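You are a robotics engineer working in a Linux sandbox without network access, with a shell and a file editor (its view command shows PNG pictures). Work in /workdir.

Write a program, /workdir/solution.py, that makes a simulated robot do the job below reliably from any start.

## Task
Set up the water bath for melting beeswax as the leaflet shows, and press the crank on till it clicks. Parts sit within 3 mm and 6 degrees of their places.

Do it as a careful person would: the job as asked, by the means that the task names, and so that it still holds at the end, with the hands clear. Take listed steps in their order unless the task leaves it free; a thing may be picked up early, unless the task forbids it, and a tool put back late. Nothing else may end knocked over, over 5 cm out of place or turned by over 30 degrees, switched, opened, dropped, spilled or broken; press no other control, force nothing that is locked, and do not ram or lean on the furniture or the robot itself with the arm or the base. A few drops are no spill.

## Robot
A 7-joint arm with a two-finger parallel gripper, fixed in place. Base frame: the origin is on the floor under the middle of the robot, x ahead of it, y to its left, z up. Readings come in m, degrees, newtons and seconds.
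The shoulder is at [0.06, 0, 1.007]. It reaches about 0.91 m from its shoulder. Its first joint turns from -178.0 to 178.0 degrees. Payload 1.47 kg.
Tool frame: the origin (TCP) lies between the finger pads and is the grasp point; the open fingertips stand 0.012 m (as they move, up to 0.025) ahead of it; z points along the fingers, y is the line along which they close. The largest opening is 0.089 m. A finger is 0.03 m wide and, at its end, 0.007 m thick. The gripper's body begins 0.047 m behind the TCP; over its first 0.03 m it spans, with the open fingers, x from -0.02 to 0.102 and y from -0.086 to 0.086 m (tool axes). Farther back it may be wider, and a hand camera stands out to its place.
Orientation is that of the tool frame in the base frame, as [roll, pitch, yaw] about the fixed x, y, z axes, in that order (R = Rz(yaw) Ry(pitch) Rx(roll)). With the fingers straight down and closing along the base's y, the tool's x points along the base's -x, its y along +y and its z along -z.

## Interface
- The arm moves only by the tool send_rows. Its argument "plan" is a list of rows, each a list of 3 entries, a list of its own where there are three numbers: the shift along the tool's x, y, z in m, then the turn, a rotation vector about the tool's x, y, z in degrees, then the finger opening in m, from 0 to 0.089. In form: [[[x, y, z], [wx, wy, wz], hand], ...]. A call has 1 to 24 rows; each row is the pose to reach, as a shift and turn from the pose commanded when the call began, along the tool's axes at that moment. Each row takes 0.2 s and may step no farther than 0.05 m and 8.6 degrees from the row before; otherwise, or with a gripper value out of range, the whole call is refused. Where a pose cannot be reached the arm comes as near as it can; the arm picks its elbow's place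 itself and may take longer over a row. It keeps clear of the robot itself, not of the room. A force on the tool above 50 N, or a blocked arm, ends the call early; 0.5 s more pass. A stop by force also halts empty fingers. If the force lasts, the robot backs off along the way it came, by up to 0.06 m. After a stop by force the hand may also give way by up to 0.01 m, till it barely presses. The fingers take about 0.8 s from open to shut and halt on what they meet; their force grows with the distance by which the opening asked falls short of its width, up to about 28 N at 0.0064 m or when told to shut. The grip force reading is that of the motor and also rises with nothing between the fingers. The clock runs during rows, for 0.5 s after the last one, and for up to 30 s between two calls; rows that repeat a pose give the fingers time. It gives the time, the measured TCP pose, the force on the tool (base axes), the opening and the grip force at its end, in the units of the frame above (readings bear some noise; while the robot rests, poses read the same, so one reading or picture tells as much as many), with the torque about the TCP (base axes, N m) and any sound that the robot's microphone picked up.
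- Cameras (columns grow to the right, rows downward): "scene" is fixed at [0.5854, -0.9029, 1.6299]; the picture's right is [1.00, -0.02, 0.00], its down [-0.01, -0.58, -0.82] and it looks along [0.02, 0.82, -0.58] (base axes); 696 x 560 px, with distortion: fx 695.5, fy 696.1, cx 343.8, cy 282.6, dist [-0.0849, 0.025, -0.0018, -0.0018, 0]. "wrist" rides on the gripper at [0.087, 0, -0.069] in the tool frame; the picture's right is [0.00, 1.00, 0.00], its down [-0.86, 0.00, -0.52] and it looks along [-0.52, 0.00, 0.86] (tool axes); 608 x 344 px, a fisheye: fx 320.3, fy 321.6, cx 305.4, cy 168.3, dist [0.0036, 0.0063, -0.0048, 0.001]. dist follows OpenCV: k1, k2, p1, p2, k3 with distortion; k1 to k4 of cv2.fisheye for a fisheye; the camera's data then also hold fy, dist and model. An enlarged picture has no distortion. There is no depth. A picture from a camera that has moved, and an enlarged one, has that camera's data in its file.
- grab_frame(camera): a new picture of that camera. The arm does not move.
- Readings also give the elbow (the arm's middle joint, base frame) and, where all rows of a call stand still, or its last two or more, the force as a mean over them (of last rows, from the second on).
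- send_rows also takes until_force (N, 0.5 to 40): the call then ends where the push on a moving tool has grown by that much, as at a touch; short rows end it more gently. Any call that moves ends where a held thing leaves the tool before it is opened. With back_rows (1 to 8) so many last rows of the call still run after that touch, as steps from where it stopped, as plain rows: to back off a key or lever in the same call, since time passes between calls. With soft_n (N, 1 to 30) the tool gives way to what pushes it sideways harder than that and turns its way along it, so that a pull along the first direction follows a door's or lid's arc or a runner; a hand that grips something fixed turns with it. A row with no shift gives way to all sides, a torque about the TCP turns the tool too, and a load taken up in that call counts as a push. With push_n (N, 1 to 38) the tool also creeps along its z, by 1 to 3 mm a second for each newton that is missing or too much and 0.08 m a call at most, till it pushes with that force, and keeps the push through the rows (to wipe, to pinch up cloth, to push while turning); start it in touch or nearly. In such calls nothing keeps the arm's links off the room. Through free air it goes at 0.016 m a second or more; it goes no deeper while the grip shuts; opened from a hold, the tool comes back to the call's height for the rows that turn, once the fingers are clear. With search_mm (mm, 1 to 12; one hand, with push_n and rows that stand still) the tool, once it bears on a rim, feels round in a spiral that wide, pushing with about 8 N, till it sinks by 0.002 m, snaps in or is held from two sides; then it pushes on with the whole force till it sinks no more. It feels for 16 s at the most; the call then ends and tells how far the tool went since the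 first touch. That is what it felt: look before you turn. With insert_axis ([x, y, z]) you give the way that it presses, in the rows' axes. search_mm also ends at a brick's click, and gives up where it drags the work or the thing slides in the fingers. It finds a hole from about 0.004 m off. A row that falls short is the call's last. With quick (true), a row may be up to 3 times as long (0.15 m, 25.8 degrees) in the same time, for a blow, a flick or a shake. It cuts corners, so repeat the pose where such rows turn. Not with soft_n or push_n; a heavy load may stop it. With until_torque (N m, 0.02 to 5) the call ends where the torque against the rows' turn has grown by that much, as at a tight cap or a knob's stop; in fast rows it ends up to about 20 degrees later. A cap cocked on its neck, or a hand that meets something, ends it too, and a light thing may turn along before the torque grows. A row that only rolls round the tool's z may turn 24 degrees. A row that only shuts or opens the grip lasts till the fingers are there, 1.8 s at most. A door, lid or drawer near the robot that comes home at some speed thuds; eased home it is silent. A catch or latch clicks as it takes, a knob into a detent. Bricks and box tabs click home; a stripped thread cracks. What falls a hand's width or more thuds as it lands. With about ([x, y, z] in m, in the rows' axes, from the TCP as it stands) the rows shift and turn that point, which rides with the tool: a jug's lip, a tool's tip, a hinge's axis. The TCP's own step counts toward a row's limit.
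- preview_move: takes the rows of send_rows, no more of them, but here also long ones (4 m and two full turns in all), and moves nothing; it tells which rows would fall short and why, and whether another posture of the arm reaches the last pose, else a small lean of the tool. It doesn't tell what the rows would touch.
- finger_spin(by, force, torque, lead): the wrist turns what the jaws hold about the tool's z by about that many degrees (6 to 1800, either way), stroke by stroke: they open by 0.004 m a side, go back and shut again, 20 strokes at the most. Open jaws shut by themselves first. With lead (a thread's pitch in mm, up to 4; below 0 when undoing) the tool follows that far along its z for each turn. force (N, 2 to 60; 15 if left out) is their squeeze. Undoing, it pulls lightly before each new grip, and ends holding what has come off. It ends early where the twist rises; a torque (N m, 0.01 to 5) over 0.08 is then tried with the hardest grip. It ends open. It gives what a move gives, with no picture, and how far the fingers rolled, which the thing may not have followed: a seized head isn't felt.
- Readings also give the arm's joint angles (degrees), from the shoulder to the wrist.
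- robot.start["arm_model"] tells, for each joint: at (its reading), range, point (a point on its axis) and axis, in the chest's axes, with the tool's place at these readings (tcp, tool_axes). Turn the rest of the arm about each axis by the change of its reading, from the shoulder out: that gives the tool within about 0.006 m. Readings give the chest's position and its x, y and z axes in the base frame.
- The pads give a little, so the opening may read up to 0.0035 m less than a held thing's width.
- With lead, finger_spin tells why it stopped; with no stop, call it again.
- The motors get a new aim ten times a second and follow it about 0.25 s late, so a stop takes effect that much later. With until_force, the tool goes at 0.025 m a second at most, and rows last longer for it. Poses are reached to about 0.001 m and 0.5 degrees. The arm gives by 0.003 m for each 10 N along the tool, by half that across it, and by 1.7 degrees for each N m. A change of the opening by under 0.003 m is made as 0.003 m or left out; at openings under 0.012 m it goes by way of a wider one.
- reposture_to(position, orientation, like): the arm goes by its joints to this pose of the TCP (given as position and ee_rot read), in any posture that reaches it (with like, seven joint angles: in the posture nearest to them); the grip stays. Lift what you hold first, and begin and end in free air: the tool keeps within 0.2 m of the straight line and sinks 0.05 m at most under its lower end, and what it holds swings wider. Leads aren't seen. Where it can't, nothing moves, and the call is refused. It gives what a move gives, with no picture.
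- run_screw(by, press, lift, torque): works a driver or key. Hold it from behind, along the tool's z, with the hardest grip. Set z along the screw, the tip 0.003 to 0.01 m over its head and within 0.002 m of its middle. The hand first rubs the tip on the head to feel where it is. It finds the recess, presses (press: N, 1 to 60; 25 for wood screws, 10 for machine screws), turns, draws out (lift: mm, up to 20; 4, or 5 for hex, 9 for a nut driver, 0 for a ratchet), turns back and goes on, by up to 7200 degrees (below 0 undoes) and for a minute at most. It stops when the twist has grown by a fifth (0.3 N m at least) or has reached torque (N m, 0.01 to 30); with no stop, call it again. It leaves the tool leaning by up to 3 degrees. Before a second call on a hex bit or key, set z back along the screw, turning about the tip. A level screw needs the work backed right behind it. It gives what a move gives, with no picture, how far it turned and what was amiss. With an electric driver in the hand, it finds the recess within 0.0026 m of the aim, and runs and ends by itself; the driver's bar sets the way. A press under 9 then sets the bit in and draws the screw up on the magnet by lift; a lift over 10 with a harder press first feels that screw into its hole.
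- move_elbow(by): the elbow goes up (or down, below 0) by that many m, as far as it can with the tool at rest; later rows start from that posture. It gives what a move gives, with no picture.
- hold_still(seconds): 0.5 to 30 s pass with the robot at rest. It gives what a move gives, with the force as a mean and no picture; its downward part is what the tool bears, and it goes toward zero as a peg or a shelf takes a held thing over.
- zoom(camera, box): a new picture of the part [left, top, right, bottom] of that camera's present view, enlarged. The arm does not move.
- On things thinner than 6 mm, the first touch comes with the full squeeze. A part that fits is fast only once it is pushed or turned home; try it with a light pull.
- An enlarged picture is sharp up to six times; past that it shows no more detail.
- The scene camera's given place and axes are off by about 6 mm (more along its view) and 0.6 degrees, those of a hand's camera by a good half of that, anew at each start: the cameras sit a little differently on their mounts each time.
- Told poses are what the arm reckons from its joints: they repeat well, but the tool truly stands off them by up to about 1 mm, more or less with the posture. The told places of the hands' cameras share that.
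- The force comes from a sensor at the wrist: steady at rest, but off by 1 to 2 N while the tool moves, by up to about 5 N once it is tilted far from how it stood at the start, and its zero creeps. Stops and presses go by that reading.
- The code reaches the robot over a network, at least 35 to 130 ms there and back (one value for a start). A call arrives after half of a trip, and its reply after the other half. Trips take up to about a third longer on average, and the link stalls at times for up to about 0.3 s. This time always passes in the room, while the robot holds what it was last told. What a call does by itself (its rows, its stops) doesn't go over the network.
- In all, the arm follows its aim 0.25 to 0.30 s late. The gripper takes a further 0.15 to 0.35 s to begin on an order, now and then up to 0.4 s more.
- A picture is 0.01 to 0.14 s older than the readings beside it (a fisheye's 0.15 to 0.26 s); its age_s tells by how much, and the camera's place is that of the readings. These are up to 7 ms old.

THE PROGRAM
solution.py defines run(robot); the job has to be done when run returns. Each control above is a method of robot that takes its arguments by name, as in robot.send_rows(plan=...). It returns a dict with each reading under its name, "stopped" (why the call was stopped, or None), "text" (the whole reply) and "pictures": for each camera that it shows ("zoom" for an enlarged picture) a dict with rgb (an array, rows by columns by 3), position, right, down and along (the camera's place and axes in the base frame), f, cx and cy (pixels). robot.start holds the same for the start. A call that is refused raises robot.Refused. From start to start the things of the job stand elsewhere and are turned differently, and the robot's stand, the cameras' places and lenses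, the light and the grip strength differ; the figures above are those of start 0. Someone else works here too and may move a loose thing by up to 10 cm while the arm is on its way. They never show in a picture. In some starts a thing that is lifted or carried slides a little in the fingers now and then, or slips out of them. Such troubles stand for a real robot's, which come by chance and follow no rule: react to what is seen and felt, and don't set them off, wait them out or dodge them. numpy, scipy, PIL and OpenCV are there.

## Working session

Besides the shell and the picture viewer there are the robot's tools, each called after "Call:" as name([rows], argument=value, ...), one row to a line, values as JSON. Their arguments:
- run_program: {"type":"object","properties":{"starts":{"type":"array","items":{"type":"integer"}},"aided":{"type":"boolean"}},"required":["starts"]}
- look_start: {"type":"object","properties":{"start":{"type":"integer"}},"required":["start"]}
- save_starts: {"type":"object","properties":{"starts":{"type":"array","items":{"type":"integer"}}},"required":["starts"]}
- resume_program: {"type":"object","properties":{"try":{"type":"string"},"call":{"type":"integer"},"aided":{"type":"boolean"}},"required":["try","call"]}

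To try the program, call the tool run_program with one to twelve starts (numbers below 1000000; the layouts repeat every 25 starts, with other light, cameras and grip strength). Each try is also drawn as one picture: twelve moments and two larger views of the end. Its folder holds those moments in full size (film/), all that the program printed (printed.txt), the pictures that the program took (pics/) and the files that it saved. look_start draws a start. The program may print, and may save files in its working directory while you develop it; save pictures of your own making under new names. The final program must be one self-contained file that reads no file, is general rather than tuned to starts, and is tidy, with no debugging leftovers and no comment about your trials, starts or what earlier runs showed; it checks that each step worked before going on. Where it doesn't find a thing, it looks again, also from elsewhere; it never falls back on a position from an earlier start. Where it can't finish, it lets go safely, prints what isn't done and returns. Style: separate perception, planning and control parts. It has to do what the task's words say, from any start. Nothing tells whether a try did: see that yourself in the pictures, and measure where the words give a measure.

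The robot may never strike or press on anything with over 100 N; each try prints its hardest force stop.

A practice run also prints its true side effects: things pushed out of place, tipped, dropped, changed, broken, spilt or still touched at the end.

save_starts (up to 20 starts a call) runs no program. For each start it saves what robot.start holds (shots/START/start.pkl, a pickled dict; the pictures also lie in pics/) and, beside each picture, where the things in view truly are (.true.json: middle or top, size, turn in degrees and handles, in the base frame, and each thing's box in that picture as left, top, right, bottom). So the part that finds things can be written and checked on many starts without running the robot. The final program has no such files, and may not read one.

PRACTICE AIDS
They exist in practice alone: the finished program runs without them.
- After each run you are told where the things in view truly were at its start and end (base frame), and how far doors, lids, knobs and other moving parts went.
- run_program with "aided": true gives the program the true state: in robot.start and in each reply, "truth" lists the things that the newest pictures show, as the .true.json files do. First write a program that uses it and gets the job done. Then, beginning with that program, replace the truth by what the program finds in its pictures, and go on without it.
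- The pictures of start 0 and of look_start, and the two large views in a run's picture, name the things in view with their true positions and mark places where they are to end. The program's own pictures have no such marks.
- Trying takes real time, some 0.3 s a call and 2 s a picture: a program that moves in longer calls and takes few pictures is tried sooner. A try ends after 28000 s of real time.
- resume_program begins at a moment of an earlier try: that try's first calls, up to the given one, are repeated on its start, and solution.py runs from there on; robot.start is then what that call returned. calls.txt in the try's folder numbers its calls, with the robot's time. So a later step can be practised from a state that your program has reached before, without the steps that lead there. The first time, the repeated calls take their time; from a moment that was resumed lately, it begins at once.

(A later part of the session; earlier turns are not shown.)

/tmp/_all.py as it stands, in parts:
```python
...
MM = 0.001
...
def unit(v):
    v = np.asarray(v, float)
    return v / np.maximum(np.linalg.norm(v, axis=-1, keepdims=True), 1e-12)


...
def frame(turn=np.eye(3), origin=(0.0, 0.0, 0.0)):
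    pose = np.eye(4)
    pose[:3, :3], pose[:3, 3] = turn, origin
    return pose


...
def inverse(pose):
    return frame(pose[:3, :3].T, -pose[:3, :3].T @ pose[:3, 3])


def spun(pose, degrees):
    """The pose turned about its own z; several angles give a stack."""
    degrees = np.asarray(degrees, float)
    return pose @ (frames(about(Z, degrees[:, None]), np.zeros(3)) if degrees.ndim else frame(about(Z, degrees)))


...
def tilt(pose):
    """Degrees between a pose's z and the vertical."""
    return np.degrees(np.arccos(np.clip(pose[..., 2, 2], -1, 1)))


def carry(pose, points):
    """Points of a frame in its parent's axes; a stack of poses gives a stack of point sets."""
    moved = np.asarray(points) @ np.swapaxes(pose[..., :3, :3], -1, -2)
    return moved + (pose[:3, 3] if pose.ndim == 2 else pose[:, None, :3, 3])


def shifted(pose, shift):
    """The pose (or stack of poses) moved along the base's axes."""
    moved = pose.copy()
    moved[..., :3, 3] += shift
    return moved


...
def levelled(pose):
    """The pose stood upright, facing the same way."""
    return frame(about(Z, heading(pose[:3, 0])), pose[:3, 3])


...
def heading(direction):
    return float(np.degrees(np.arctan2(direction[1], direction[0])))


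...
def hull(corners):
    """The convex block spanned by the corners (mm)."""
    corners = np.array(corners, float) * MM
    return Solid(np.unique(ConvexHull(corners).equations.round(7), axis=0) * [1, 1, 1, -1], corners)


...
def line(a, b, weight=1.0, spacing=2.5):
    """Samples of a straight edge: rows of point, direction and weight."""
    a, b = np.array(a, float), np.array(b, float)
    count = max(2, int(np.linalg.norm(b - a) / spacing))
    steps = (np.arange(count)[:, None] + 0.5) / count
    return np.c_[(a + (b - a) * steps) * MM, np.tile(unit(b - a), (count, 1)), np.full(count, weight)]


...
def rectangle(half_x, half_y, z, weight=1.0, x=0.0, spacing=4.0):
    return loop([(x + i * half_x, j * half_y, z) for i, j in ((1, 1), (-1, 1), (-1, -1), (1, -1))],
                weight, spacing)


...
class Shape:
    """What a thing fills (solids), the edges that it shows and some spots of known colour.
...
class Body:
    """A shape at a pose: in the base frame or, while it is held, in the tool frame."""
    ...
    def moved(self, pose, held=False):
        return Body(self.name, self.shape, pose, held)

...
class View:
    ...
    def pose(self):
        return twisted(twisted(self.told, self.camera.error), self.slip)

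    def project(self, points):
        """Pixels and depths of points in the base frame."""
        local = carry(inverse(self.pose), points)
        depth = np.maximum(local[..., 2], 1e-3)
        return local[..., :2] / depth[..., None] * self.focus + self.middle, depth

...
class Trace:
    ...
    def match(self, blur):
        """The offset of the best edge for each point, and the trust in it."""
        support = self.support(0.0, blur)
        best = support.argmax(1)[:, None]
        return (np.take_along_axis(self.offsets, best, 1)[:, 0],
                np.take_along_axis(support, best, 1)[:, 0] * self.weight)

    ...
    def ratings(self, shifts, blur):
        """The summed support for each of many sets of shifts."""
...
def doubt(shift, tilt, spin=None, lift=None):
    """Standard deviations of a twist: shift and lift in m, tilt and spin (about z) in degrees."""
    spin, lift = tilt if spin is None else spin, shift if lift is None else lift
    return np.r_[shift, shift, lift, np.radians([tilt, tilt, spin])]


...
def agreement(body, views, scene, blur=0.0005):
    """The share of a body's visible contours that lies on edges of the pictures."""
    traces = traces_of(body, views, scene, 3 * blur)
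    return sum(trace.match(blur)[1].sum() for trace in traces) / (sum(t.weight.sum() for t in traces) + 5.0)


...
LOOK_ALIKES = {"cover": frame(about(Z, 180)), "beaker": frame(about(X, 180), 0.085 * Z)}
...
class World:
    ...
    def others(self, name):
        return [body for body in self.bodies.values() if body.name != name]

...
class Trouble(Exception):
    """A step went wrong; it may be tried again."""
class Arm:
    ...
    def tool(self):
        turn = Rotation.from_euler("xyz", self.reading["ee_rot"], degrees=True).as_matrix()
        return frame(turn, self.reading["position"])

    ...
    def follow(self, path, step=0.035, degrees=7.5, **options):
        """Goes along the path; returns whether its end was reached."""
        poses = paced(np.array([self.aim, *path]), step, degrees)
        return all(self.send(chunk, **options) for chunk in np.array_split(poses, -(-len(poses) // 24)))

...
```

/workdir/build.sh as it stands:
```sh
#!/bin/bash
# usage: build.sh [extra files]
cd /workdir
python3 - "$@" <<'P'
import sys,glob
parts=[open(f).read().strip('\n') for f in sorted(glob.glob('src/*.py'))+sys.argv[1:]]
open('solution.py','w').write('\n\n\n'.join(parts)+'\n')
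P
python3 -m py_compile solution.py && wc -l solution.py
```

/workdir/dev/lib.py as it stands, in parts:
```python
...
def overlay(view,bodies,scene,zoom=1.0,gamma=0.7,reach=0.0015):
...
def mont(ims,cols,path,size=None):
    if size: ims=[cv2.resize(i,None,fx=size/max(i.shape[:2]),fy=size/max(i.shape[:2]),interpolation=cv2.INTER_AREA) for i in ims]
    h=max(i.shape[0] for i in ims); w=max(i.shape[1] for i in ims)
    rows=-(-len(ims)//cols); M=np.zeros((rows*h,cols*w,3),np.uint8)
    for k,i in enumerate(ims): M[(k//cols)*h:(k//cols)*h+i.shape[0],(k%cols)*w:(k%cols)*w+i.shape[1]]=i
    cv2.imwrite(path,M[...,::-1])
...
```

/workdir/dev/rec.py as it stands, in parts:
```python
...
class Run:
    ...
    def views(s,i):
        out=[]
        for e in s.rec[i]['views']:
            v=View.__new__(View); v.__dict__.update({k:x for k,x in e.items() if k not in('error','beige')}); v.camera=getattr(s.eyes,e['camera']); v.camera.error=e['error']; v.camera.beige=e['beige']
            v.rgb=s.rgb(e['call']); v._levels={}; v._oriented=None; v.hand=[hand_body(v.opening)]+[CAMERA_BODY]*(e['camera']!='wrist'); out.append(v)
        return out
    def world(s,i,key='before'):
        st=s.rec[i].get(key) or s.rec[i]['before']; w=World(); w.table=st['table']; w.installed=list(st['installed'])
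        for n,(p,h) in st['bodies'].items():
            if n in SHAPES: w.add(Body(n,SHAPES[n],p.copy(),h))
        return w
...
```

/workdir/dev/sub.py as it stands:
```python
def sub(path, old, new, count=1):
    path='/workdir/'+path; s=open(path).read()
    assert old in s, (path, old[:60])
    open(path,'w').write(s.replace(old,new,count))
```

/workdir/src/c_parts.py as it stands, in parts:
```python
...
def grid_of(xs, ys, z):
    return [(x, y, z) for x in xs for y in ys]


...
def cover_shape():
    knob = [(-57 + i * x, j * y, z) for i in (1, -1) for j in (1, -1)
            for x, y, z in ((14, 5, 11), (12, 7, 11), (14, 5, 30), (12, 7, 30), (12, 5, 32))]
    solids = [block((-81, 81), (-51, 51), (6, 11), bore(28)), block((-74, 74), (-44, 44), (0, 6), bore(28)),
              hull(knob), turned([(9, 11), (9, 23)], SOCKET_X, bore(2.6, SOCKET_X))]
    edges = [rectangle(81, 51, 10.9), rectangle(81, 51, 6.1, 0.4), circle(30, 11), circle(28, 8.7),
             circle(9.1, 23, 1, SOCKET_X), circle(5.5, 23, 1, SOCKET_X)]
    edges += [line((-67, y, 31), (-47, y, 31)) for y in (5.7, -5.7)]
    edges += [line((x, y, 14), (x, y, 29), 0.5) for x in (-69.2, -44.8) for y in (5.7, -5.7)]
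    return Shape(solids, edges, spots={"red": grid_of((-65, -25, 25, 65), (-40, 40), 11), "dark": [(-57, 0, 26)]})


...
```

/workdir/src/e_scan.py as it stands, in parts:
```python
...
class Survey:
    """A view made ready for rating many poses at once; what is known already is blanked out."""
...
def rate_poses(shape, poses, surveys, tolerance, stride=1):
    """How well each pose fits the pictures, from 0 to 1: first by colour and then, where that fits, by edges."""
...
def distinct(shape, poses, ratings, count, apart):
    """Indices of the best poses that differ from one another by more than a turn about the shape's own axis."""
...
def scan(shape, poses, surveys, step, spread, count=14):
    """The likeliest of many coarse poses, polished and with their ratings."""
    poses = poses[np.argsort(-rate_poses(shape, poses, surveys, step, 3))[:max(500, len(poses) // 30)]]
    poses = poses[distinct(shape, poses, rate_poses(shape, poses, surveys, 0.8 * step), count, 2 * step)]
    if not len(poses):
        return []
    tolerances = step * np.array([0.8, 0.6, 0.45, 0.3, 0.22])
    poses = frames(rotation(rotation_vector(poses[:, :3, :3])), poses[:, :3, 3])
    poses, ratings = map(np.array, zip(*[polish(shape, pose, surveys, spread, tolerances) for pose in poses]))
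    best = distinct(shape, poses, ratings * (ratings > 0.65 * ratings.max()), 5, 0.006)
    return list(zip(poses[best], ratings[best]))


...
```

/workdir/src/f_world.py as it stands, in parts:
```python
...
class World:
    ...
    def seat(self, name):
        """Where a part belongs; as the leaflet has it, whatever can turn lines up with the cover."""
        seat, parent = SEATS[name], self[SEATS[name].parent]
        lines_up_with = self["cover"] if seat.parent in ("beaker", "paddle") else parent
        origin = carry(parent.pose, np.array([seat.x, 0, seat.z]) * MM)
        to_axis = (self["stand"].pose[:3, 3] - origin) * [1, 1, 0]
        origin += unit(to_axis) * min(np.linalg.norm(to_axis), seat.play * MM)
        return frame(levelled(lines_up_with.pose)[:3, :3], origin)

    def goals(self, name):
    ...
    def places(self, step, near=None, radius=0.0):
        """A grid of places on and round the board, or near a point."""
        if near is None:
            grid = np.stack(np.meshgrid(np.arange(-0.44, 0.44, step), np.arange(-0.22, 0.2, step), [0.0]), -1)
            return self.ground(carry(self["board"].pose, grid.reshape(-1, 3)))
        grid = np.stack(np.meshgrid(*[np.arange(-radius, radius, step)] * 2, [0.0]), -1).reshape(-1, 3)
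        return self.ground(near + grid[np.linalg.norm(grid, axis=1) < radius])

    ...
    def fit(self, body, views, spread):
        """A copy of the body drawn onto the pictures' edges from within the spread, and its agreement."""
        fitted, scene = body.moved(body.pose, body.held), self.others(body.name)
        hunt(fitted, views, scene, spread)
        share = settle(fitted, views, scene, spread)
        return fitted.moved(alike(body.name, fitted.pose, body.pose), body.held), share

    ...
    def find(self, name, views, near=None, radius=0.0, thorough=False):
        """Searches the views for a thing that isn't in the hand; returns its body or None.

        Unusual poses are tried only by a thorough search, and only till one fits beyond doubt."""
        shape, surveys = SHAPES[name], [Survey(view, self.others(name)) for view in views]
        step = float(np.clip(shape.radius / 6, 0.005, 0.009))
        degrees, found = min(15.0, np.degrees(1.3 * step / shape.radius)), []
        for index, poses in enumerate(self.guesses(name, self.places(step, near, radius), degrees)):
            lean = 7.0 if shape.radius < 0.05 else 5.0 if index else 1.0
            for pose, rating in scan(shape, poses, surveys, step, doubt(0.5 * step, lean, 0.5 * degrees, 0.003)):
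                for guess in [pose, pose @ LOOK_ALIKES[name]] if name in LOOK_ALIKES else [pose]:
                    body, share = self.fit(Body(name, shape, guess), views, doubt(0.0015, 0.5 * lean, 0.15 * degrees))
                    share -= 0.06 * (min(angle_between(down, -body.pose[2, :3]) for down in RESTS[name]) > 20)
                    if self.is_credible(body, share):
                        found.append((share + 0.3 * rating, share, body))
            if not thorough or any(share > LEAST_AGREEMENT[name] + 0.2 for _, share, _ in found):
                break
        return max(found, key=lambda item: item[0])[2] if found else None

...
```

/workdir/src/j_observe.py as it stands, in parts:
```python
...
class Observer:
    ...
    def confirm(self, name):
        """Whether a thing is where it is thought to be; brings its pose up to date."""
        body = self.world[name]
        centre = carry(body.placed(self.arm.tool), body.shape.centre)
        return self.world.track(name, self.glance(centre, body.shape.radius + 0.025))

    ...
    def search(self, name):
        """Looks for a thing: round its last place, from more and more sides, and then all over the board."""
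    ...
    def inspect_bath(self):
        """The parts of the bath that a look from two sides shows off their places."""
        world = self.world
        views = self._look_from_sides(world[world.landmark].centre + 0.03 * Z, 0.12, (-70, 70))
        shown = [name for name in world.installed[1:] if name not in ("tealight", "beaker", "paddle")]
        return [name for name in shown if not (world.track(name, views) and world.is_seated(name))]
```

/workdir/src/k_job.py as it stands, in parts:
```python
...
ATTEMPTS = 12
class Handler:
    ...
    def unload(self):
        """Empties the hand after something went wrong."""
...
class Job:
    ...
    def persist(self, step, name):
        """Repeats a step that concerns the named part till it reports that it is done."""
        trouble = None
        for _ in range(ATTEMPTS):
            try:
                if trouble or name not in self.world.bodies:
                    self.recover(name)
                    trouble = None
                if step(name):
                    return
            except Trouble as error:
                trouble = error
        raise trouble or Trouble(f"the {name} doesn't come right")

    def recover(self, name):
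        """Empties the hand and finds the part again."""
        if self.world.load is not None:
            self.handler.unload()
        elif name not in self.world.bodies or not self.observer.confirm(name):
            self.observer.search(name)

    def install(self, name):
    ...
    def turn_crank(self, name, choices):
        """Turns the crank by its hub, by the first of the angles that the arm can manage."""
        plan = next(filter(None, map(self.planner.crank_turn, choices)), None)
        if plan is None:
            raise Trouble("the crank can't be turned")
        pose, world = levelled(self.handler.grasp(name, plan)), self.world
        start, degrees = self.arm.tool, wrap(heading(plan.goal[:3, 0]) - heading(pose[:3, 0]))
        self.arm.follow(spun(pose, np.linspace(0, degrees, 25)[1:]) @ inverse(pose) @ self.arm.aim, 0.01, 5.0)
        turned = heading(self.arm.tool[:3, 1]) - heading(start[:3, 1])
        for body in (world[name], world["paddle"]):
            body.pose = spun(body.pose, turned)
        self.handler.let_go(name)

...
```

View /workdir/pics/a.png

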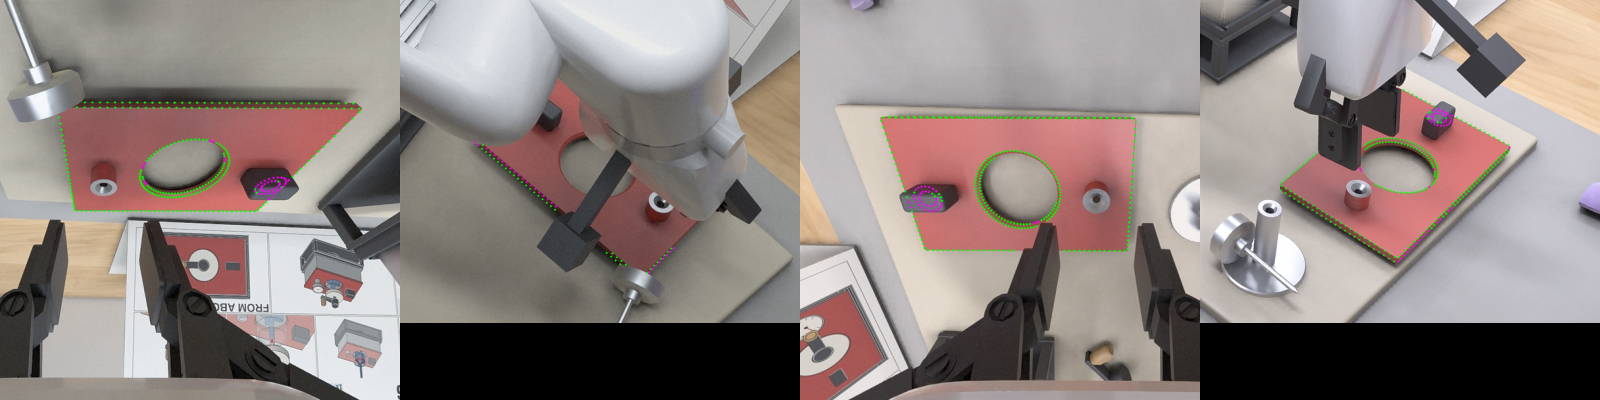

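```bash
cd /workdir && python3 - <<'E'
exec(open('dev/sub.py').read())
sub('src/c_parts.py','''    edges += [line((-67, y, 31), (-47, y, 31)) for y in (5.7, -5.7)]
    edges += [line((x, y, 14), (x, y, 29), 0.5) for x in (-69.2, -44.8) for y in (5.7, -5.7)]
''','''    edges += [rectangle(13.1, 6.1, 31.1, 1, -57, 1.5), rectangle(14.1, 7.1, 11.2, 1, -57, 1.5)]
    edges += [line((x, y, 13), (x, y, 30), 0.7, 1.5) for x in (-70.2, -43.8) for y in (6.2, -6.2)]
''')
E
cat > /tmp/m.py <<'E'
exec(open('/workdir/dev/rec.py').read().split("if __name__")[0])
ims=[]
for d,i,flip in (('013_start7',29,1),('013_start7',33,1),('013_start5',29,1),('013_start8',None,0)):
    R=Run(d)
    if i is None: i=[k for k,e in enumerate(R.rec) if e['kind']=='track' and e['name']=='cover'][0]
    w=R.world(i,'after'); b=w['cover']
    if flip: b.pose=b.pose@LOOK_ALIKES['cover']
    for v in R.views(i)[:2 if d.endswith('7') and i==29 or d.endswith('8') else 1]:
        px,dep=v.project(carry(b.pose,np.array([[-0.057,0,0.022]]))); r=int(0.026*v.focus/dep[0]); z=400/(2*r)
        im=overlay(v,[b],list(w.bodies.values()),z,0.5); c=(px[0]*z).astype(int); ims.append(np.ascontiguousarray(np.pad(im,((400,400),(400,400),(0,0)))[c[1]+200:c[1]+600,c[0]+200:c[0]+600]))
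mont(ims,3,'/workdir/pics/a.png')
E
python3 /tmp/m.py
cat > dev/t15.py <<'E'
exec(open('/workdir/dev/rec.py').read().split("if __name__")[0])
import re
for d in sys.argv[1:]:
    R=Run(d); print(d); last={}; 
    for l in open(R.d+'/log.txt'):
        m=re.match(r'\[(\d+)\] track (\w+) True .* vs truth \[(.*?)\]',l)
        if m:
            w=R.world(int(m[1]),'after'); n=m[2]; diff=np.array(eval(m[3])); last[n]=w[n].pose[:3,3]*1000-diff
        if l.startswith('== ') and ('install' in l or 'point' in l):
            n=l.split()[2]; 
            print('  ',n[:6],'est',((w[n].pose-w['stand'].pose)[:2,3]*1000).round(1),'true',(last[n]-last['stand'])[:2].round(1),'| est cover',((w['cover'].pose-w['stand'].pose)[:2,3]*1000).round(1) if 'cover' in w.installed else '','true',(last['cover']-last['stand'])[:2].round(1) if 'cover' in w.installed else '')
E
python3 dev/t15.py 013_start1 013_start2 013_start10
```

```text
013_start1
   tealig est [ 1.  -0.4] true [1.  0.1] | est cover  true 
   pan est [1.  0.9] true [0.2 0.3] | est cover  true 
   cover est [0.6 0.3] true [1.  0.1] | est cover  true 
   beaker est [0.7 0.1] true [1.1 0. ] | est cover [0.7 0.5] true [1.1 0. ]
   paddle est [ 0.9 -0.4] true [ 1.1 -1.1] | est cover [0.6 0.8] true [1.1 0. ]
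   lid est [1. 0.] true [ 1.  -0.8] | est cover [0.5 0.6] true [ 1.1 -0. ]
   crank est [ 0.1 -1.5] true [ 0.2 -1.9] | est cover [0.7 0.2] true [ 1.  -0.1]
   thermo est [ 40.8 -40.2] true [ 40.9 -40.7] | est cover [ 1.1 -0.3] true [ 1. -0.]
   crank est [ 0.3 -1.9] true [ 0.2 -2.1] | est cover [ 1.1 -0.3] true [ 1. -0.]
013_start2
   tealig est [ 0.  -0.4] true [ 1.1 -0. ] | est cover  true 
   pan est [-0.2 -0.5] true [-0.1 -0.3] | est cover  true 
   cover est [0.3 0.8] true [0.9 1. ] | est cover  true 
   beaker est [0.3 1. ] true [1. 2.] | est cover [-0.  1.] true [1.  1.1]
   paddle est [1.3 1. ] true [1.1 1.9] | est cover [0.5 0.8] true [0.9 1. ]
   lid est [1.1 0.5] true [1. 1.] | est cover [0.7 0.7] true [0.9 1. ]
   crank est [1.4 0.7] true [1.7 1. ] | est cover [0.8 0.7] true [1. 1.]
   thermo est [-54.6   8.9] true [-55.2  10. ] | est cover [0.5 0.9] true [0.9 1. ]
   crank est [0.6 1.6] true [1.  1.4] | est cover [0.5 0.9] true [0.9 1. ]
013_start10
   tealig est [-0.6 -0.1] true [-1.  0.] | est cover  true 
   pan est [ 0.1 -0.1] true [-0.  -0.2] | est cover  true 
   cover est [0.3 0.1] true [-0.2  0.1] | est cover  true 
   beaker est [0.4 0.5] true [0.8 0.1] | est cover [-0.2  0.5] true [-0.1  0.1]
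   paddle est [0.8 0.2] true [-0. -0.] | est cover [-0.2  0.5] true [-0.   0.1]
   lid est [0.9 0.3] true [0.8 0.1] | est cover [-0.2  0.5] true [-0.1 -0. ]
   crank est [ 0.3 -0.6] true [ 0.1 -0.7] | est cover [0.  0.2] true [-0.1  0.1]
   thermo est [-45.2 -31.9] true [-46.  -34.5] | est cover [-0.1  0.5] true [-0.1 -0. ]
   crank est [ 0.1 -1.6] true [ 0.7 -2.3] | est cover [-0.1  0.5] true [-0.1 -0. ]
```

View /workdir/pics/a.png

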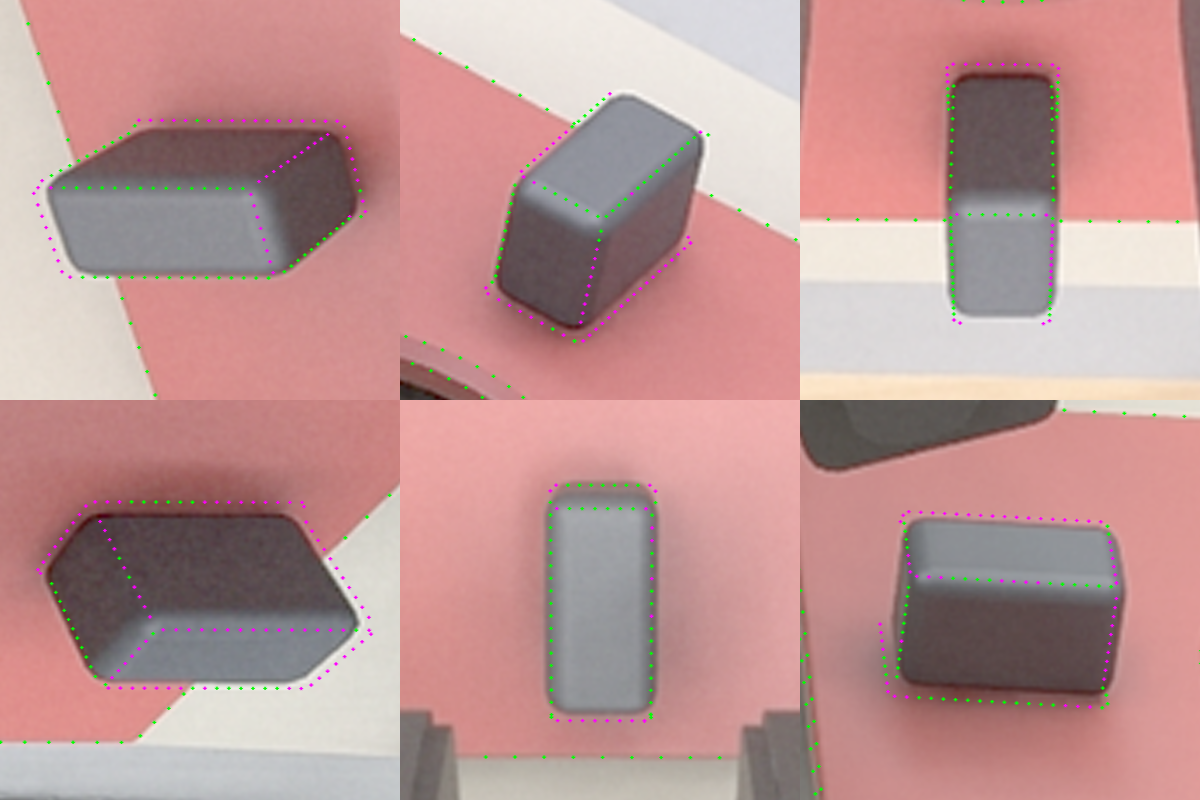

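```bash
cd /workdir && cat > /tmp/m.py <<'E'
exec(open('/workdir/dev/rec.py').read().split("if __name__")[0])
cases=[]
for d,flip in (('013_start7',1),('013_start5',1),('013_start8',0),('013_start1',0),('013_start4',0),('013_start9',0),('013_start10',0)):
    R=Run(d)
    for i in [k for k,e in enumerate(R.rec) if e['kind']=='track' and e['name']=='cover' and e['ok'] and not e['after']['bodies']['cover'][1]][:3]:
        w=R.world(i,'after'); b=w['cover']
        if flip: b.pose=b.pose@LOOK_ALIKES['cover']
        cases.append((b.pose,R.views(i),w.others('cover')))
small=hull([(-57+i*x,j*y,z) for i in(1,-1) for j in(1,-1) for x,y,z in((11,4,11),(13.5,4,14),(11,6.5,14),(13.5,4,28),(11,6.5,28),(10,3.5,30.5))])
def score(edges):
    S=Shape([small],edges); return np.mean([agreement(Body('cover',S,p),V,o,0.0003) for p,V,o in cases])
def best(f,*grids):
    r=sorted(((round(score(f(*a)),3),a) for a in itertools.product(*grids)),reverse=True); print(r[:5])
best(lambda x,y,z:[rectangle(x,y,z,1,-57,1.5)],(12,12.5,13),(5.5,6,6.4),(30,30.5,31))
best(lambda x,y,z:[rectangle(x,y,z,1,-57,1.5)],(12.5,13,13.5),(5.7,6.2,6.7),(11.3,11.8,12.3))
best(lambda x,y:[line((-57+i*x,j*y,14),(-57+i*x,j*y,28),1,1.5) for i in(1,-1) for j in(1,-1)],(12.3,12.7,13.1,13.5),(5.7,6.1,6.5))
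E
python3 /tmp/m.py; grep -h "find\|plan" runs/013_start2/log.txt runs/013_start4/log.txt | awk '{t=$NF; sub("s","",t); if (t+0>4) print}' | cut -c1-140
```

```text
[(np.float64(0.48), (12.5, 6.4, 30)), (np.float64(0.471), (12, 6.4, 30)), (np.float64(0.465), (13, 6.4, 30)), (np.float64(0.445), (12, 6.4, 30.5)), (np.float64(0.433), (12, 6, 30.5))]
[(np.float64(0.5), (13.5, 6.2, 11.8)), (np.float64(0.499), (12.5, 6.2, 12.3)), (np.float64(0.482), (13.5, 6.2, 12.3)), (np.float64(0.475), (12.5, 6.2, 11.8)), (np.float64(0.472), (13, 6.2, 12.3))]
[(np.float64(0.329), (12.3, 6.5)), (np.float64(0.318), (13.5, 6.5)), (np.float64(0.317), (13.1, 6.5)), (np.float64(0.299), (12.7, 6.5)), (np.float64(0.297), (12.3, 6.1))]
[39] find crank 4 ([434.6, -401.5, 753.8], 67.4, 0.73) 32.0s
[74] plan thermometer direct=False lean 31/8 w4 cost 5.6 grip [-18.9, 0.0, 29.0] 105.7s
[70] plan thermometer direct=False lean 37/22 w4 cost 5.4 grip [-20.4, 0.0, 23.1] 54.7s
```

```bash
cd /workdir && python3 - <<'E'
exec(open('dev/sub.py').read())
sub('src/c_parts.py','''for x, y, z in ((14, 5, 11), (12, 7, 11), (14, 5, 30), (12, 7, 30), (12, 5, 32))]''','''for x, y, z in ((11.5, 4.5, 11), (14, 4.5, 13.5), (11.5, 7, 13.5), (14, 4.5, 28.5), (11.5, 7, 28.5), (11.5, 4.5, 31))]''')
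sub('src/c_parts.py','''    edges += [rectangle(13.1, 6.1, 31.1, 1, -57, 1.5), rectangle(14.1, 7.1, 11.2, 1, -57, 1.5)]
    edges += [line((x, y, 13), (x, y, 30), 0.7, 1.5) for x in (-70.2, -43.8) for y in (6.2, -6.2)]
''','''    edges += [rectangle(12.6, 6.3, 30.2, 0.7, -57, 2.0), rectangle(13, 6.2, 12, 0.7, -57, 2.0)]
    edges += [line((x, y, 14), (x, y, 28), 0.5) for x in (-69.8, -44.2) for y in (6.4, -6.4)]
''')
sub('src/c_parts.py','''"dark": [(-57, 0, 26)]}''','''"dark": grid_of((-57, -65, -49), (0,), 26)}''')
sub('src/f_world.py','''            for pose, rating in scan(shape, poses, surveys, step, doubt(0.5 * step, lean, 0.5 * degrees, 0.003)):
''','''            for pose in scan(shape, poses, surveys, step, doubt(0.5 * step, lean, 0.5 * degrees, 0.003)):
''')
sub('src/f_world.py','''                        found.append((share + 0.3 * rating, share, body))''','''                        rating = rate_poses(shape, guess[None], surveys, 0.22 * step)[0]
                        found.append((share + 0.3 * rating, share, body))''')
sub('src/e_scan.py','''"""The likeliest of many coarse poses, polished and with their ratings."""''','''"""The likeliest of many coarse poses, polished."""''')
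sub('src/e_scan.py','''    best = distinct(shape, poses, ratings * (ratings > 0.65 * ratings.max()), 5, 0.006)
    return list(zip(poses[best], ratings[best]))''','''    return poses[distinct(shape, poses, ratings * (ratings > 0.65 * ratings.max()), 5, 0.006)]''')
sub('src/j_observe.py','''        shown = [name for name in world.installed[1:] if name not in ("tealight", "beaker", "paddle")]
        return [name for name in shown if not''','''        return [name for name in ("cover", "lid", "crank", "thermometer")
                if not''')
sub('src/j_observe.py','"""The parts of the bath that a look from two sides shows off their places."""','"""Those of the bath\'s outer parts that a look from two sides doesn\'t show at their places."""')
sub('src/k_job.py','''        trouble = None
        for _ in range(ATTEMPTS):
            try:
                if trouble or name not in self.world.bodies:
                    self.recover(name)
                    trouble = None
                if step(name):
                    return
            except Trouble as error:
                trouble = error
        raise trouble or Trouble(f"the {name} doesn't come right")

    def recover(self, name):
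        """Empties the hand and finds the part again."""
        if self.world.load is not None:
            self.handler.unload()
        elif name not in self.world.bodies or not self.observer.confirm(name):
            self.observer.search(name)
''','''        trouble, troubles = None, 0
        for _ in range(ATTEMPTS):
            try:
                if trouble or name not in self.world.bodies:
                    self.recover(name, afresh=troubles > 1)
                    trouble = None
                if step(name):
                    return
            except Trouble as error:
                trouble, troubles = error, troubles + 1
        raise trouble or Trouble(f"the {name} doesn't come right")

    def recover(self, name, afresh):
        """Empties the hand and finds the part again, if asked without trusting its last pose."""
        if self.world.load is not None:
            self.handler.unload()
        elif afresh or name not in self.world.bodies or not self.observer.confirm(name):
            self.observer.search(name)
''')
sub('src/k_job.py','''        """Turns the crank by its hub, by the first of the angles that the arm can manage."""''','''        """Turns the crank by its hub, by the first of the angles that the arm can manage, and centres it over the stand."""''')
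sub('src/k_job.py','''        self.arm.follow(spun(pose, np.linspace(0, degrees, 25)[1:]) @ inverse(pose) @ self.arm.aim, 0.01, 5.0)
        turned = heading(self.arm.tool[:3, 1]) - heading(start[:3, 1])
        for body in (world[name], world["paddle"]):
            body.pose = spun(body.pose, turned)
''','''        shares, to_axis = np.linspace(0, 1, 25)[1:], world.towards_axis(pose[:3, 3], 0.0025)
        arc = shifted(spun(pose, degrees * shares), to_axis * shares[:, None])
        self.arm.follow(arc @ inverse(pose) @ self.arm.aim, 0.01, 5.0)
        turned = heading(self.arm.tool[:3, 1]) - heading(start[:3, 1])
        for body in (world[name], world["paddle"]):
            body.pose = shifted(spun(body.pose, turned), to_axis)
''')
sub('src/f_world.py','''        to_axis = (self["stand"].pose[:3, 3] - origin) * [1, 1, 0]
        origin += unit(to_axis) * min(np.linalg.norm(to_axis), seat.play * MM)
        return frame(levelled(lines_up_with.pose)[:3, :3], origin)
''','''        return frame(levelled(lines_up_with.pose)[:3, :3], origin + self.towards_axis(origin, seat.play * MM))

    def towards_axis(self, point, most):
        """The level shift that takes a point to the stand's axis, or at most so far that way."""
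        shift = (self["stand"].pose[:3, 3] - point) * [1, 1, 0]
        return unit(shift) * min(np.linalg.norm(shift), most)
''')
E
cat > dev/t16.py <<'E'
# replay the survey finds of recorded runs; compare with the run's own later tracks / truth
exec(open('/workdir/dev/rec.py').read().split("if __name__")[0])
for d in sys.argv[1:]:
    R=Run(d); out=[]
    for i,e in enumerate(R.rec):
        if e['kind']=='find' and e['name'] in('cover','beaker','pan') and len(e['views'])>6:
            n=e['name']; w=R.world(i); V=R.views(i); b=w.find(n,V)
            if b is None: out.append(n+' NONE'); continue
            S=[Survey(v,w.others(n)) for v in V]; o=[]
            for p in (b.pose,b.pose@LOOK_ALIKES[n]) if n in LOOK_ALIKES else [b.pose]:
                f,sh=w.fit(b.moved(p),V,doubt(0.0015,0.5,1))
                o.append(f"{heading(f.pose[:3,0]):.0f}/{tilt(f.pose):.0f}:{sh:.2f},{rate_poses(f.shape,f.pose[None],S,0.002)[0]:.2f}")
            out.append(n+' '+' '.join(o))
    print(d,' | '.join(out),flush=True)
E
export OMP_NUM_THREADS=1 OPENBLAS_NUM_THREADS=1; (python3 dev/t16.py 013_start5 013_start7 013_start1 013_start2 >/tmp/a.txt 2>&1 & python3 dev/t16.py 013_start4 013_start8 013_start9 013_start10 > /tmp/b.txt 2>&1; wait); cat /tmp/a.txt /tmp/b.txt
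```

```text
013_start5 cover -85/0:0.72,0.72 95/0:0.66,0.63 | pan 105/1:0.74,0.75 | beaker 4/0:0.44,0.46 4/180:0.42,0.46
013_start7 cover -179/0:0.71,0.72 1/0:0.66,0.63 | pan 177/0:0.67,0.78 | beaker -14/0:0.50,0.50 -14/180:0.48,0.46
013_start1 cover 23/0:0.77,0.75 -157/0:0.67,0.63 | pan 59/0:0.65,0.76 | beaker 3/1:0.46,0.52 3/180:0.45,0.49
013_start2 cover -87/0:0.77,0.76 93/0:0.67,0.61 | pan 142/1:0.71,0.77 | beaker 17/0:0.50,0.53 17/179:0.39,0.46
013_start4 cover 0/0:0.77,0.76 180/0:0.68,0.66 | pan 66/1:0.72,0.77 | beaker -7/1:0.42,0.47 -7/180:0.41,0.47
013_start8 cover -30/0:0.73,0.77 150/0:0.66,0.63 | pan -4/1:0.69,0.78 | beaker -9/0:0.44,0.45 -9/180:0.39,0.42
013_start9 cover 126/0:0.74,0.74 -54/0:0.67,0.67 | pan 81/0:0.60,0.75 | beaker -13/0:0.47,0.50 -13/179:0.41,0.47
013_start10 cover 99/0:0.68,0.75 -81/0:0.60,0.64 | pan 39/1:0.64,0.68 | beaker -25/0:0.42,0.46 -25/180:0.39,0.41
```

```bash
cd /workdir && ./build.sh dev/logger.py && cat > dev/sm <<'E'
#!/bin/bash
# summary of runs: dev/sm 014
for d in /workdir/runs/$1_start*; do echo "## $(basename $d) $(grep -h '^real' $d/log.txt)"; grep -h "Trouble\|seems moved\|Traceback\|Error\|direct=False\| False " $d/log.txt | cut -c1-110 | head -${2:-12}; grep -h "^inspect" $d/log.txt | sed 's/ {.*//' | grep -v '\[\]'; done
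E
chmod +x dev/sm
```

```text
2547 solution.py
```

Call:
run_program(starts=[5,7,11,12,28,31,35,52], aided=true)

```text
start 5: the program ran to its end; ended at 597 s after 451 calls; force stops 0; side effects: none; picture: runs/014_start5/film.png
truly, at the start (base frame, m): warmer stand middle [0.502, -0.321, 0.778], turned -163.0 degrees; unlit tea light middle [0.356, -0.24, 0.758], turned -90.0 degrees; oblong water pan middle [0.558, -0.137, 0.778], turned 105.0 degrees; red pan cover middle [0.557, -0.5, 0.766], turned -85.0 degrees; melting beaker middle [0.322, -0.014, 0.793], turned -146.0 degrees; stirring paddle middle [0.395, -0.161, 0.806], turned -26.0 degrees; beaker lid middle [0.329, -0.34, 0.758], turned -169.0 degrees; dial thermometer middle [0.478, -0.598, 0.761], turned 144.0 degrees; stirring crank middle [0.337, -0.445, 0.76], turned 102.0 degrees; beige prep board middle [0.461, -0.31, 0.745], turned -90.0 degrees; water bath leaflet middle [0.751, -0.31, 0.873], turned -90.0 degrees
truly, at the end (base frame, m): warmer stand middle [0.502, -0.321, 0.778], turned -163.0 degrees; oblong water pan middle [0.502, -0.321, 0.824], turned -163.0 degrees; red pan cover middle [0.501, -0.322, 0.861], turned -164.0 degrees; melting beaker middle [0.502, -0.322, 0.847], turned -178.0 degrees; stirring paddle middle [0.502, -0.32, 0.865], turned 17.0 degrees; beaker lid middle [0.502, -0.321, 0.891], turned -157.0 degrees; dial thermometer middle [0.446, -0.338, 0.856], turned -130.0 degrees; stirring crank middle [0.484, -0.325, 0.924], turned -164.0 degrees; beige prep board middle [0.461, -0.31, 0.745], turned -90.0 degrees; thermometer holder middle [0.356, -0.57, 0.778], turned -90.0 degrees; water bath leaflet middle [0.751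, -0.31, 0.873], turned -90.0 degrees

start 7: the program ran to its end; ended at 1514 s after 1155 calls; force stops 0; side effects: none; picture: runs/014_start7/film.png
truly, at the start (base frame, m): warmer stand middle [0.543, -0.334, 0.778], turned 88.0 degrees; unlit tea light middle [0.36, -0.217, 0.758], turned 138.0 degrees; oblong water pan middle [0.528, -0.071, 0.778], turned -3.0 degrees; red pan cover middle [0.499, -0.585, 0.766], turned -179.0 degrees; melting beaker middle [0.346, 0.018, 0.793], turned 89.0 degrees; stirring paddle middle [0.36, -0.1, 0.806], turned 97.0 degrees; beaker lid middle [0.316, -0.307, 0.758], turned 11.0 degrees; dial thermometer middle [0.34, -0.579, 0.772], turned 175.0 degrees; stirring crank middle [0.421, -0.384, 0.76], turned -50.0 degrees; thermometer holder middle [0.356, -0.57, 0.778], turned -90.0 degrees; beige prep board middle [0.461, -0.31, 0.745], turned -90.0 degrees
truly, at the end (base frame, m): warmer stand middle [0.543, -0.334, 0.778], turned 88.0 degrees; oblong water pan middle [0.543, -0.335, 0.824], turned -92.0 degrees; red pan cover middle [0.544, -0.335, 0.861], turned 88.0 degrees; melting beaker middle [0.545, -0.336, 0.847], turned 35.0 degrees; stirring paddle middle [0.545, -0.337, 0.865], turned 88.0 degrees; beaker lid middle [0.545, -0.337, 0.891], turned 26.0 degrees; dial thermometer middle [0.337, -0.578, 0.771], turned 175.0 degrees; stirring crank middle [0.364, -0.423, 0.765], turned -90.0 degrees; beige prep board middle [0.461, -0.31, 0.745], turned -90.0 degrees
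Stopped, as the crank doesn't go in. Not done: putting in the crank; pressing the crank till it clicks; swinging the crank aside; putting in the thermometer; pointing the crank as the leaflet shows.

start 11: the program ran to its end; ended at 534 s after 371 calls; force stops 0; side effects: none; picture: runs/014_start11/film.png
truly, at the start (base frame, m): warmer stand middle [0.373, 0.535, 0.778], turned 17.0 degrees; unlit tea light middle [0.34, 0.356, 0.758], turned 0.0 degrees; oblong water pan middle [0.174, 0.498, 0.778], turned -109.0 degrees; red pan cover middle [0.663, 0.521, 0.766], turned 24.0 degrees; melting beaker middle [0.124, 0.332, 0.793], turned 43.0 degrees; stirring paddle middle [0.273, 0.366, 0.806], turned 88.0 degrees; beaker lid middle [0.41, 0.291, 0.755], turned -101.0 degrees; dial thermometer middle [0.723, 0.311, 0.758], turned 87.0 degrees; stirring crank middle [0.491, 0.321, 0.76], turned 0.0 degrees; beige prep board middle [0.41, 0.461, 0.745], turned 0.0 degrees
truly, at the end (base frame, m): warmer stand middle [0.373, 0.535, 0.778], turned 17.0 degrees; oblong water pan middle [0.373, 0.536, 0.824], turned -163.0 degrees; red pan cover middle [0.372, 0.535, 0.861], turned -163.0 degrees; melting beaker middle [0.373, 0.534, 0.847], turned 28.0 degrees; stirring paddle middle [0.373, 0.536, 0.865], turned -162.0 degrees; beaker lid middle [0.373, 0.535, 0.891], turned -145.0 degrees; dial thermometer middle [0.318, 0.518, 0.856], turned 56.0 degrees; stirring crank middle [0.356, 0.53, 0.924], turned -163.0 degrees; beige prep board middle [0.41, 0.461, 0.745], turned 0.0 degrees; water bath leaflet middle [0.41, 0.751, 0.873], turned 0.0 degrees; thermometer holder middle [0.67, 0.356, 0.778], turned 0.0 degrees

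start 12: the program ran to its end; ended at 608 s after 436 calls; force stops 0; side effects: none; picture: runs/014_start12/film.png
truly, at the start (base frame, m): warmer stand middle [0.672, 0.288, 0.778], turned -140.0 degrees; unlit tea light middle [0.528, 0.188, 0.758], turned -45.0 degrees; oblong water pan middle [0.579, 0.394, 0.778], turned -144.0 degrees; red pan cover middle [0.824, 0.103, 0.766], turned 45.0 degrees; melting beaker middle [0.374, 0.368, 0.793], turned 172.0 degrees; stirring paddle middle [0.495, 0.252, 0.806], turned -157.0 degrees; beaker lid middle [0.692, 0.108, 0.758], turned -34.0 degrees; dial thermometer middle [0.845, 0.002, 0.768], turned 145.0 degrees; stirring crank middle [0.641, 0.012, 0.761], turned -177.0 degrees; beige prep board middle [0.651, 0.213, 0.745], turned -45.0 degrees
truly, at the end (base frame, m): warmer stand middle [0.672, 0.288, 0.778], turned -140.0 degrees; oblong water pan middle [0.671, 0.288, 0.824], turned -140.0 degrees; red pan cover middle [0.67, 0.287, 0.861], turned -140.0 degrees; melting beaker middle [0.671, 0.287, 0.847], turned 148.0 degrees; stirring paddle middle [0.672, 0.288, 0.865], turned -48.0 degrees; beaker lid middle [0.671, 0.287, 0.891], turned -52.0 degrees; dial thermometer middle [0.627, 0.251, 0.856], turned -177.0 degrees; stirring crank middle [0.658, 0.276, 0.924], turned -140.0 degrees; beige prep board middle [0.651, 0.213, 0.745], turned -45.0 degrees; water bath leaflet middle [0.856, 0.418, 0.873], turned -45.0 degrees; thermometer holder middle [0.761, -0.045, 0.778], turned -45.0 degrees

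start 28: the program ran to its end; ended at 476 s after 330 calls; force stops 0; side effects: none; picture: runs/014_start28/film.png
truly, at the start (base frame, m): warmer stand middle [0.663, 0.062, 0.778], turned -139.0 degrees; unlit tea light middle [0.482, 0.128, 0.758], turned -27.0 degrees; oblong water pan middle [0.553, 0.266, 0.778], turned 40.0 degrees; red pan cover middle [0.848, -0.011, 0.766], turned -43.0 degrees; melting beaker middle [0.327, 0.282, 0.793], turned -38.0 degrees; stirring paddle middle [0.43, 0.174, 0.806], turned -56.0 degrees; beaker lid middle [0.523, -0.037, 0.756], turned -37.0 degrees; dial thermometer middle [0.681, -0.157, 0.768], turned -124.0 degrees; stirring crank middle [0.588, -0.092, 0.754], turned 94.0 degrees; beige prep board middle [0.616, 0.107, 0.745], turned -45.0 degrees
truly, at the end (base frame, m): warmer stand middle [0.663, 0.062, 0.778], turned -139.0 degrees; oblong water pan middle [0.663, 0.062, 0.824], turned 41.0 degrees; red pan cover middle [0.663, 0.061, 0.861], turned -139.0 degrees; melting beaker middle [0.663, 0.061, 0.847], turned -73.0 degrees; stirring paddle middle [0.662, 0.061, 0.865], turned 41.0 degrees; beaker lid middle [0.663, 0.062, 0.891], turned -56.0 degrees; dial thermometer middle [0.62, 0.023, 0.856], turned 133.0 degrees; stirring crank middle [0.648, 0.049, 0.924], turned -139.0 degrees; beige prep board middle [0.616, 0.107, 0.745], turned -45.0 degrees; thermometer holder middle [0.726, -0.151, 0.778], turned -45.0 degrees

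start 31: the program ran to its end; ended at 500 s after 346 calls; force stops 0; side effects: none; picture: runs/014_start31/film.png
truly, at the start (base frame, m): warmer stand middle [0.721, 0.143, 0.778], turned -50.0 degrees; unlit tea light middle [0.536, 0.171, 0.758], turned 81.0 degrees; oblong water pan middle [0.584, 0.351, 0.778], turned 44.0 degrees; red pan cover middle [0.911, 0.036, 0.766], turned 145.0 degrees; melting beaker middle [0.491, 0.406, 0.793], turned 22.0 degrees; stirring paddle middle [0.704, 0.321, 0.806], turned 137.0 degrees; beaker lid middle [0.607, 0.046, 0.758], turned 18.0 degrees; dial thermometer middle [0.833, -0.102, 0.768], turned 10.0 degrees; stirring crank middle [0.698, 0.013, 0.765], turned -46.0 degrees
truly, at the end (base frame, m): warmer stand middle [0.721, 0.143, 0.778], turned -50.0 degrees; oblong water pan middle [0.721, 0.143, 0.824], turned -50.0 degrees; red pan cover middle [0.721, 0.144, 0.861], turned 129.0 degrees; melting beaker middle [0.72, 0.144, 0.847], turned -26.0 degrees; stirring paddle middle [0.722, 0.144, 0.865], turned 41.0 degrees; beaker lid middle [0.721, 0.144, 0.891], turned 27.0 degrees; dial thermometer middle [0.685, 0.188, 0.856], turned -6.0 degrees; stirring crank middle [0.71, 0.158, 0.924], turned 130.0 degrees; beige prep board middle [0.689, 0.175, 0.745], turned -46.0 degrees; thermometer holder middle [0.792, -0.086, 0.778], turned -46.0 degrees

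start 35: the program ran to its end; ended at 722 s after 544 calls; force stops 0; side effects: none; picture: runs/014_start35/film.png
truly, at the start (base frame, m): warmer stand middle [0.682, 0.262, 0.778], turned -144.0 degrees; unlit tea light middle [0.528, 0.188, 0.758], turned -45.0 degrees; oblong water pan middle [0.566, 0.414, 0.778], turned 39.0 degrees; red pan cover middle [0.848, 0.121, 0.766], turned 99.0 degrees; melting beaker middle [0.386, 0.41, 0.793], turned 94.0 degrees; stirring paddle middle [0.482, 0.233, 0.806], turned -7.0 degrees; beaker lid middle [0.574, 0.05, 0.755], turned 120.0 degrees; dial thermometer middle [0.808, -0.107, 0.768], turned -69.0 degrees; stirring crank middle [0.672, 0.096, 0.76], turned 73.0 degrees; beige prep board middle [0.651, 0.213, 0.745], turned -45.0 degrees
truly, at the end (base frame, m): warmer stand middle [0.682, 0.262, 0.778], turned -144.0 degrees; oblong water pan middle [0.681, 0.26, 0.824], turned 36.0 degrees; red pan cover middle [0.681, 0.259, 0.861], turned -144.0 degrees; melting beaker middle [0.68, 0.259, 0.847], turned 57.0 degrees; stirring paddle middle [0.677, 0.259, 0.865], turned -141.0 degrees; beaker lid middle [0.678, 0.259, 0.891], turned -122.0 degrees; dial thermometer middle [0.635, 0.226, 0.856], turned 137.0 degrees; stirring crank middle [0.663, 0.248, 0.924], turned -143.0 degrees; beige prep board middle [0.651, 0.213, 0.745], turned -45.0 degrees; water bath leaflet middle [0.856, 0.418, 0.873], turned -45.0 degrees; thermometer holder middle [0.761, -0.045, 0.778], turned -45.0 degrees
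Not done: the crank isn't seen at its place.

start 52: the program ran to its end; ended at 489 s after 331 calls; force stops 0; side effects: none; picture: runs/014_start52/film.png
truly, at the start (base frame, m): warmer stand middle [0.668, -0.353, 0.778], turned -7.0 degrees; unlit tea light middle [0.506, -0.34, 0.758], turned -90.0 degrees; oblong water pan middle [0.685, -0.182, 0.778], turned -38.0 degrees; red pan cover middle [0.629, -0.605, 0.766], turned -87.0 degrees; melting beaker middle [0.508, -0.124, 0.793], turned -86.0 degrees; stirring paddle middle [0.523, -0.244, 0.806], turned -5.0 degrees; beaker lid middle [0.5, -0.544, 0.758], turned -150.0 degrees; dial thermometer middle [0.484, -0.716, 0.768], turned -44.0 degrees; stirring crank middle [0.435, -0.402, 0.755], turned 80.0 degrees
truly, at the end (base frame, m): warmer stand middle [0.668, -0.353, 0.778], turned -7.0 degrees; oblong water pan middle [0.669, -0.353, 0.824], turned -7.0 degrees; red pan cover middle [0.669, -0.352, 0.861], turned 173.0 degrees; melting beaker middle [0.668, -0.352, 0.847], turned -106.0 degrees; stirring paddle middle [0.669, -0.351, 0.865], turned 83.0 degrees; beaker lid middle [0.669, -0.352, 0.891], turned -126.0 degrees; dial thermometer middle [0.613, -0.345, 0.856], turned 57.0 degrees; stirring crank middle [0.651, -0.349, 0.924], turned 173.0 degrees; beige prep board middle [0.611, -0.41, 0.745], turned -90.0 degrees; water bath leaflet middle [0.901, -0.41, 0.873], turned -90.0 degrees; thermometer holder middle [0.506, -0.67, 0.778], turned -90.0 degrees
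```

```bash
cd /workdir; dev/sm 014 9
```

```text
## 014_start11 real 1159 cpu 130 calls 371
[33] plan cover direct=False lean 15/15 w14 cost 2.7 grip [-62.4, 0.0, 41.7] 5.8s
[80] plan thermometer direct=False lean 17/24 w35 cost 3.6 grip [-18.7, 0.0, 58.5] 47.8s
## 014_start12 real 1349 cpu 163 calls 436
!! Trouble the arm stopped on its way (stopped in row 10: the held thing left the tool; the commanded pose is 
[14] seems moved thermometer
!! Trouble the tealight lies otherwise than it seemed
[49] plan cover direct=False lean 15/15 w28 cost 3.4 grip [-57.0, 5.4, 41.6] 6.8s
[96] plan thermometer direct=False lean 21/15 w4 cost 4.0 grip [-18.6, 0.0, 21.4] 59.9s
## 014_start28 real 1088 cpu 145 calls 330
[62] plan crank direct=False lean 11/9 w58 cost 7.9 grip [18.3, 19.1, 18.5] 72.2s
## 014_start31 real 1211 cpu 155 calls 346
[18] seems moved thermometer
[72] plan thermometer direct=False lean 21/15 w35 cost 4.5 grip [-19.5, 0.0, 61.0] 77.3s
## 014_start35 real 1583 cpu 103 calls 544
!! Trouble the thermometer doesn't go in
!! Trouble the thermometer doesn't go in
!! Trouble the thermometer doesn't go in
inspect ['crank']
## 014_start5 real 1199 cpu 92 calls 451
[19] track pan False d[0.0, 0.0, 0.0] r[0.0, 0.0, 0.0] agree [0.11] vs truth [67.9, -62.4, 0.8] tilt 0.0/0 0.2
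[20] track pan False d[0.0, 0.0, 0.0] r[0.0, 0.0, 0.0] agree [0.11, 0.1] vs truth [67.9, -62.4, 0.8] tilt 0.0/
!! Trouble the pan isn't where it was
[21] track pan False d[0.0, 0.0, 0.0] r[0.0, 0.0, 0.0] agree [0.11] vs truth [67.9, -62.4, 0.8] tilt 0.0/0 0.2
[22] track pan False d[0.0, 0.0, 0.0] r[0.0, 0.0, 0.0] agree [0.11, 0.1] vs truth [67.9, -62.4, 0.8] tilt 0.0/
!! Trouble the arm stopped on its way (stopped in row 7: the held thing left the tool; the commanded pose is n
[28] seems moved paddle
!! Trouble the thermometer doesn't go in
[103] seems moved thermometer
## 014_start52 real 1241 cpu 183 calls 331
[72] plan thermometer direct=False lean 31/8 w4 cost 5.1 grip [-18.9, 0.0, 29.0] 106.8s
## 014_start7 real 3062 cpu 279 calls 1155
[10] seems moved cover
[12] seems moved thermometer
!! Trouble the fingers didn't get hold of the tealight
[16] track tealight False d[0.0, 0.0, 0.0] r[0.0, 0.0, 0.0] agree [0.04] vs truth [-17.4, 86.3, 0.5] tilt 0.0/
[17] track tealight False d[0.0, 0.0, 0.0] r[0.0, 0.0, 0.0] agree [0.04, 0.04] vs truth [-17.4, 86.3, 0.5] til
[19] seems moved cover
[21] seems moved thermometer
[31] seems moved pan
[33] seems moved cover
```

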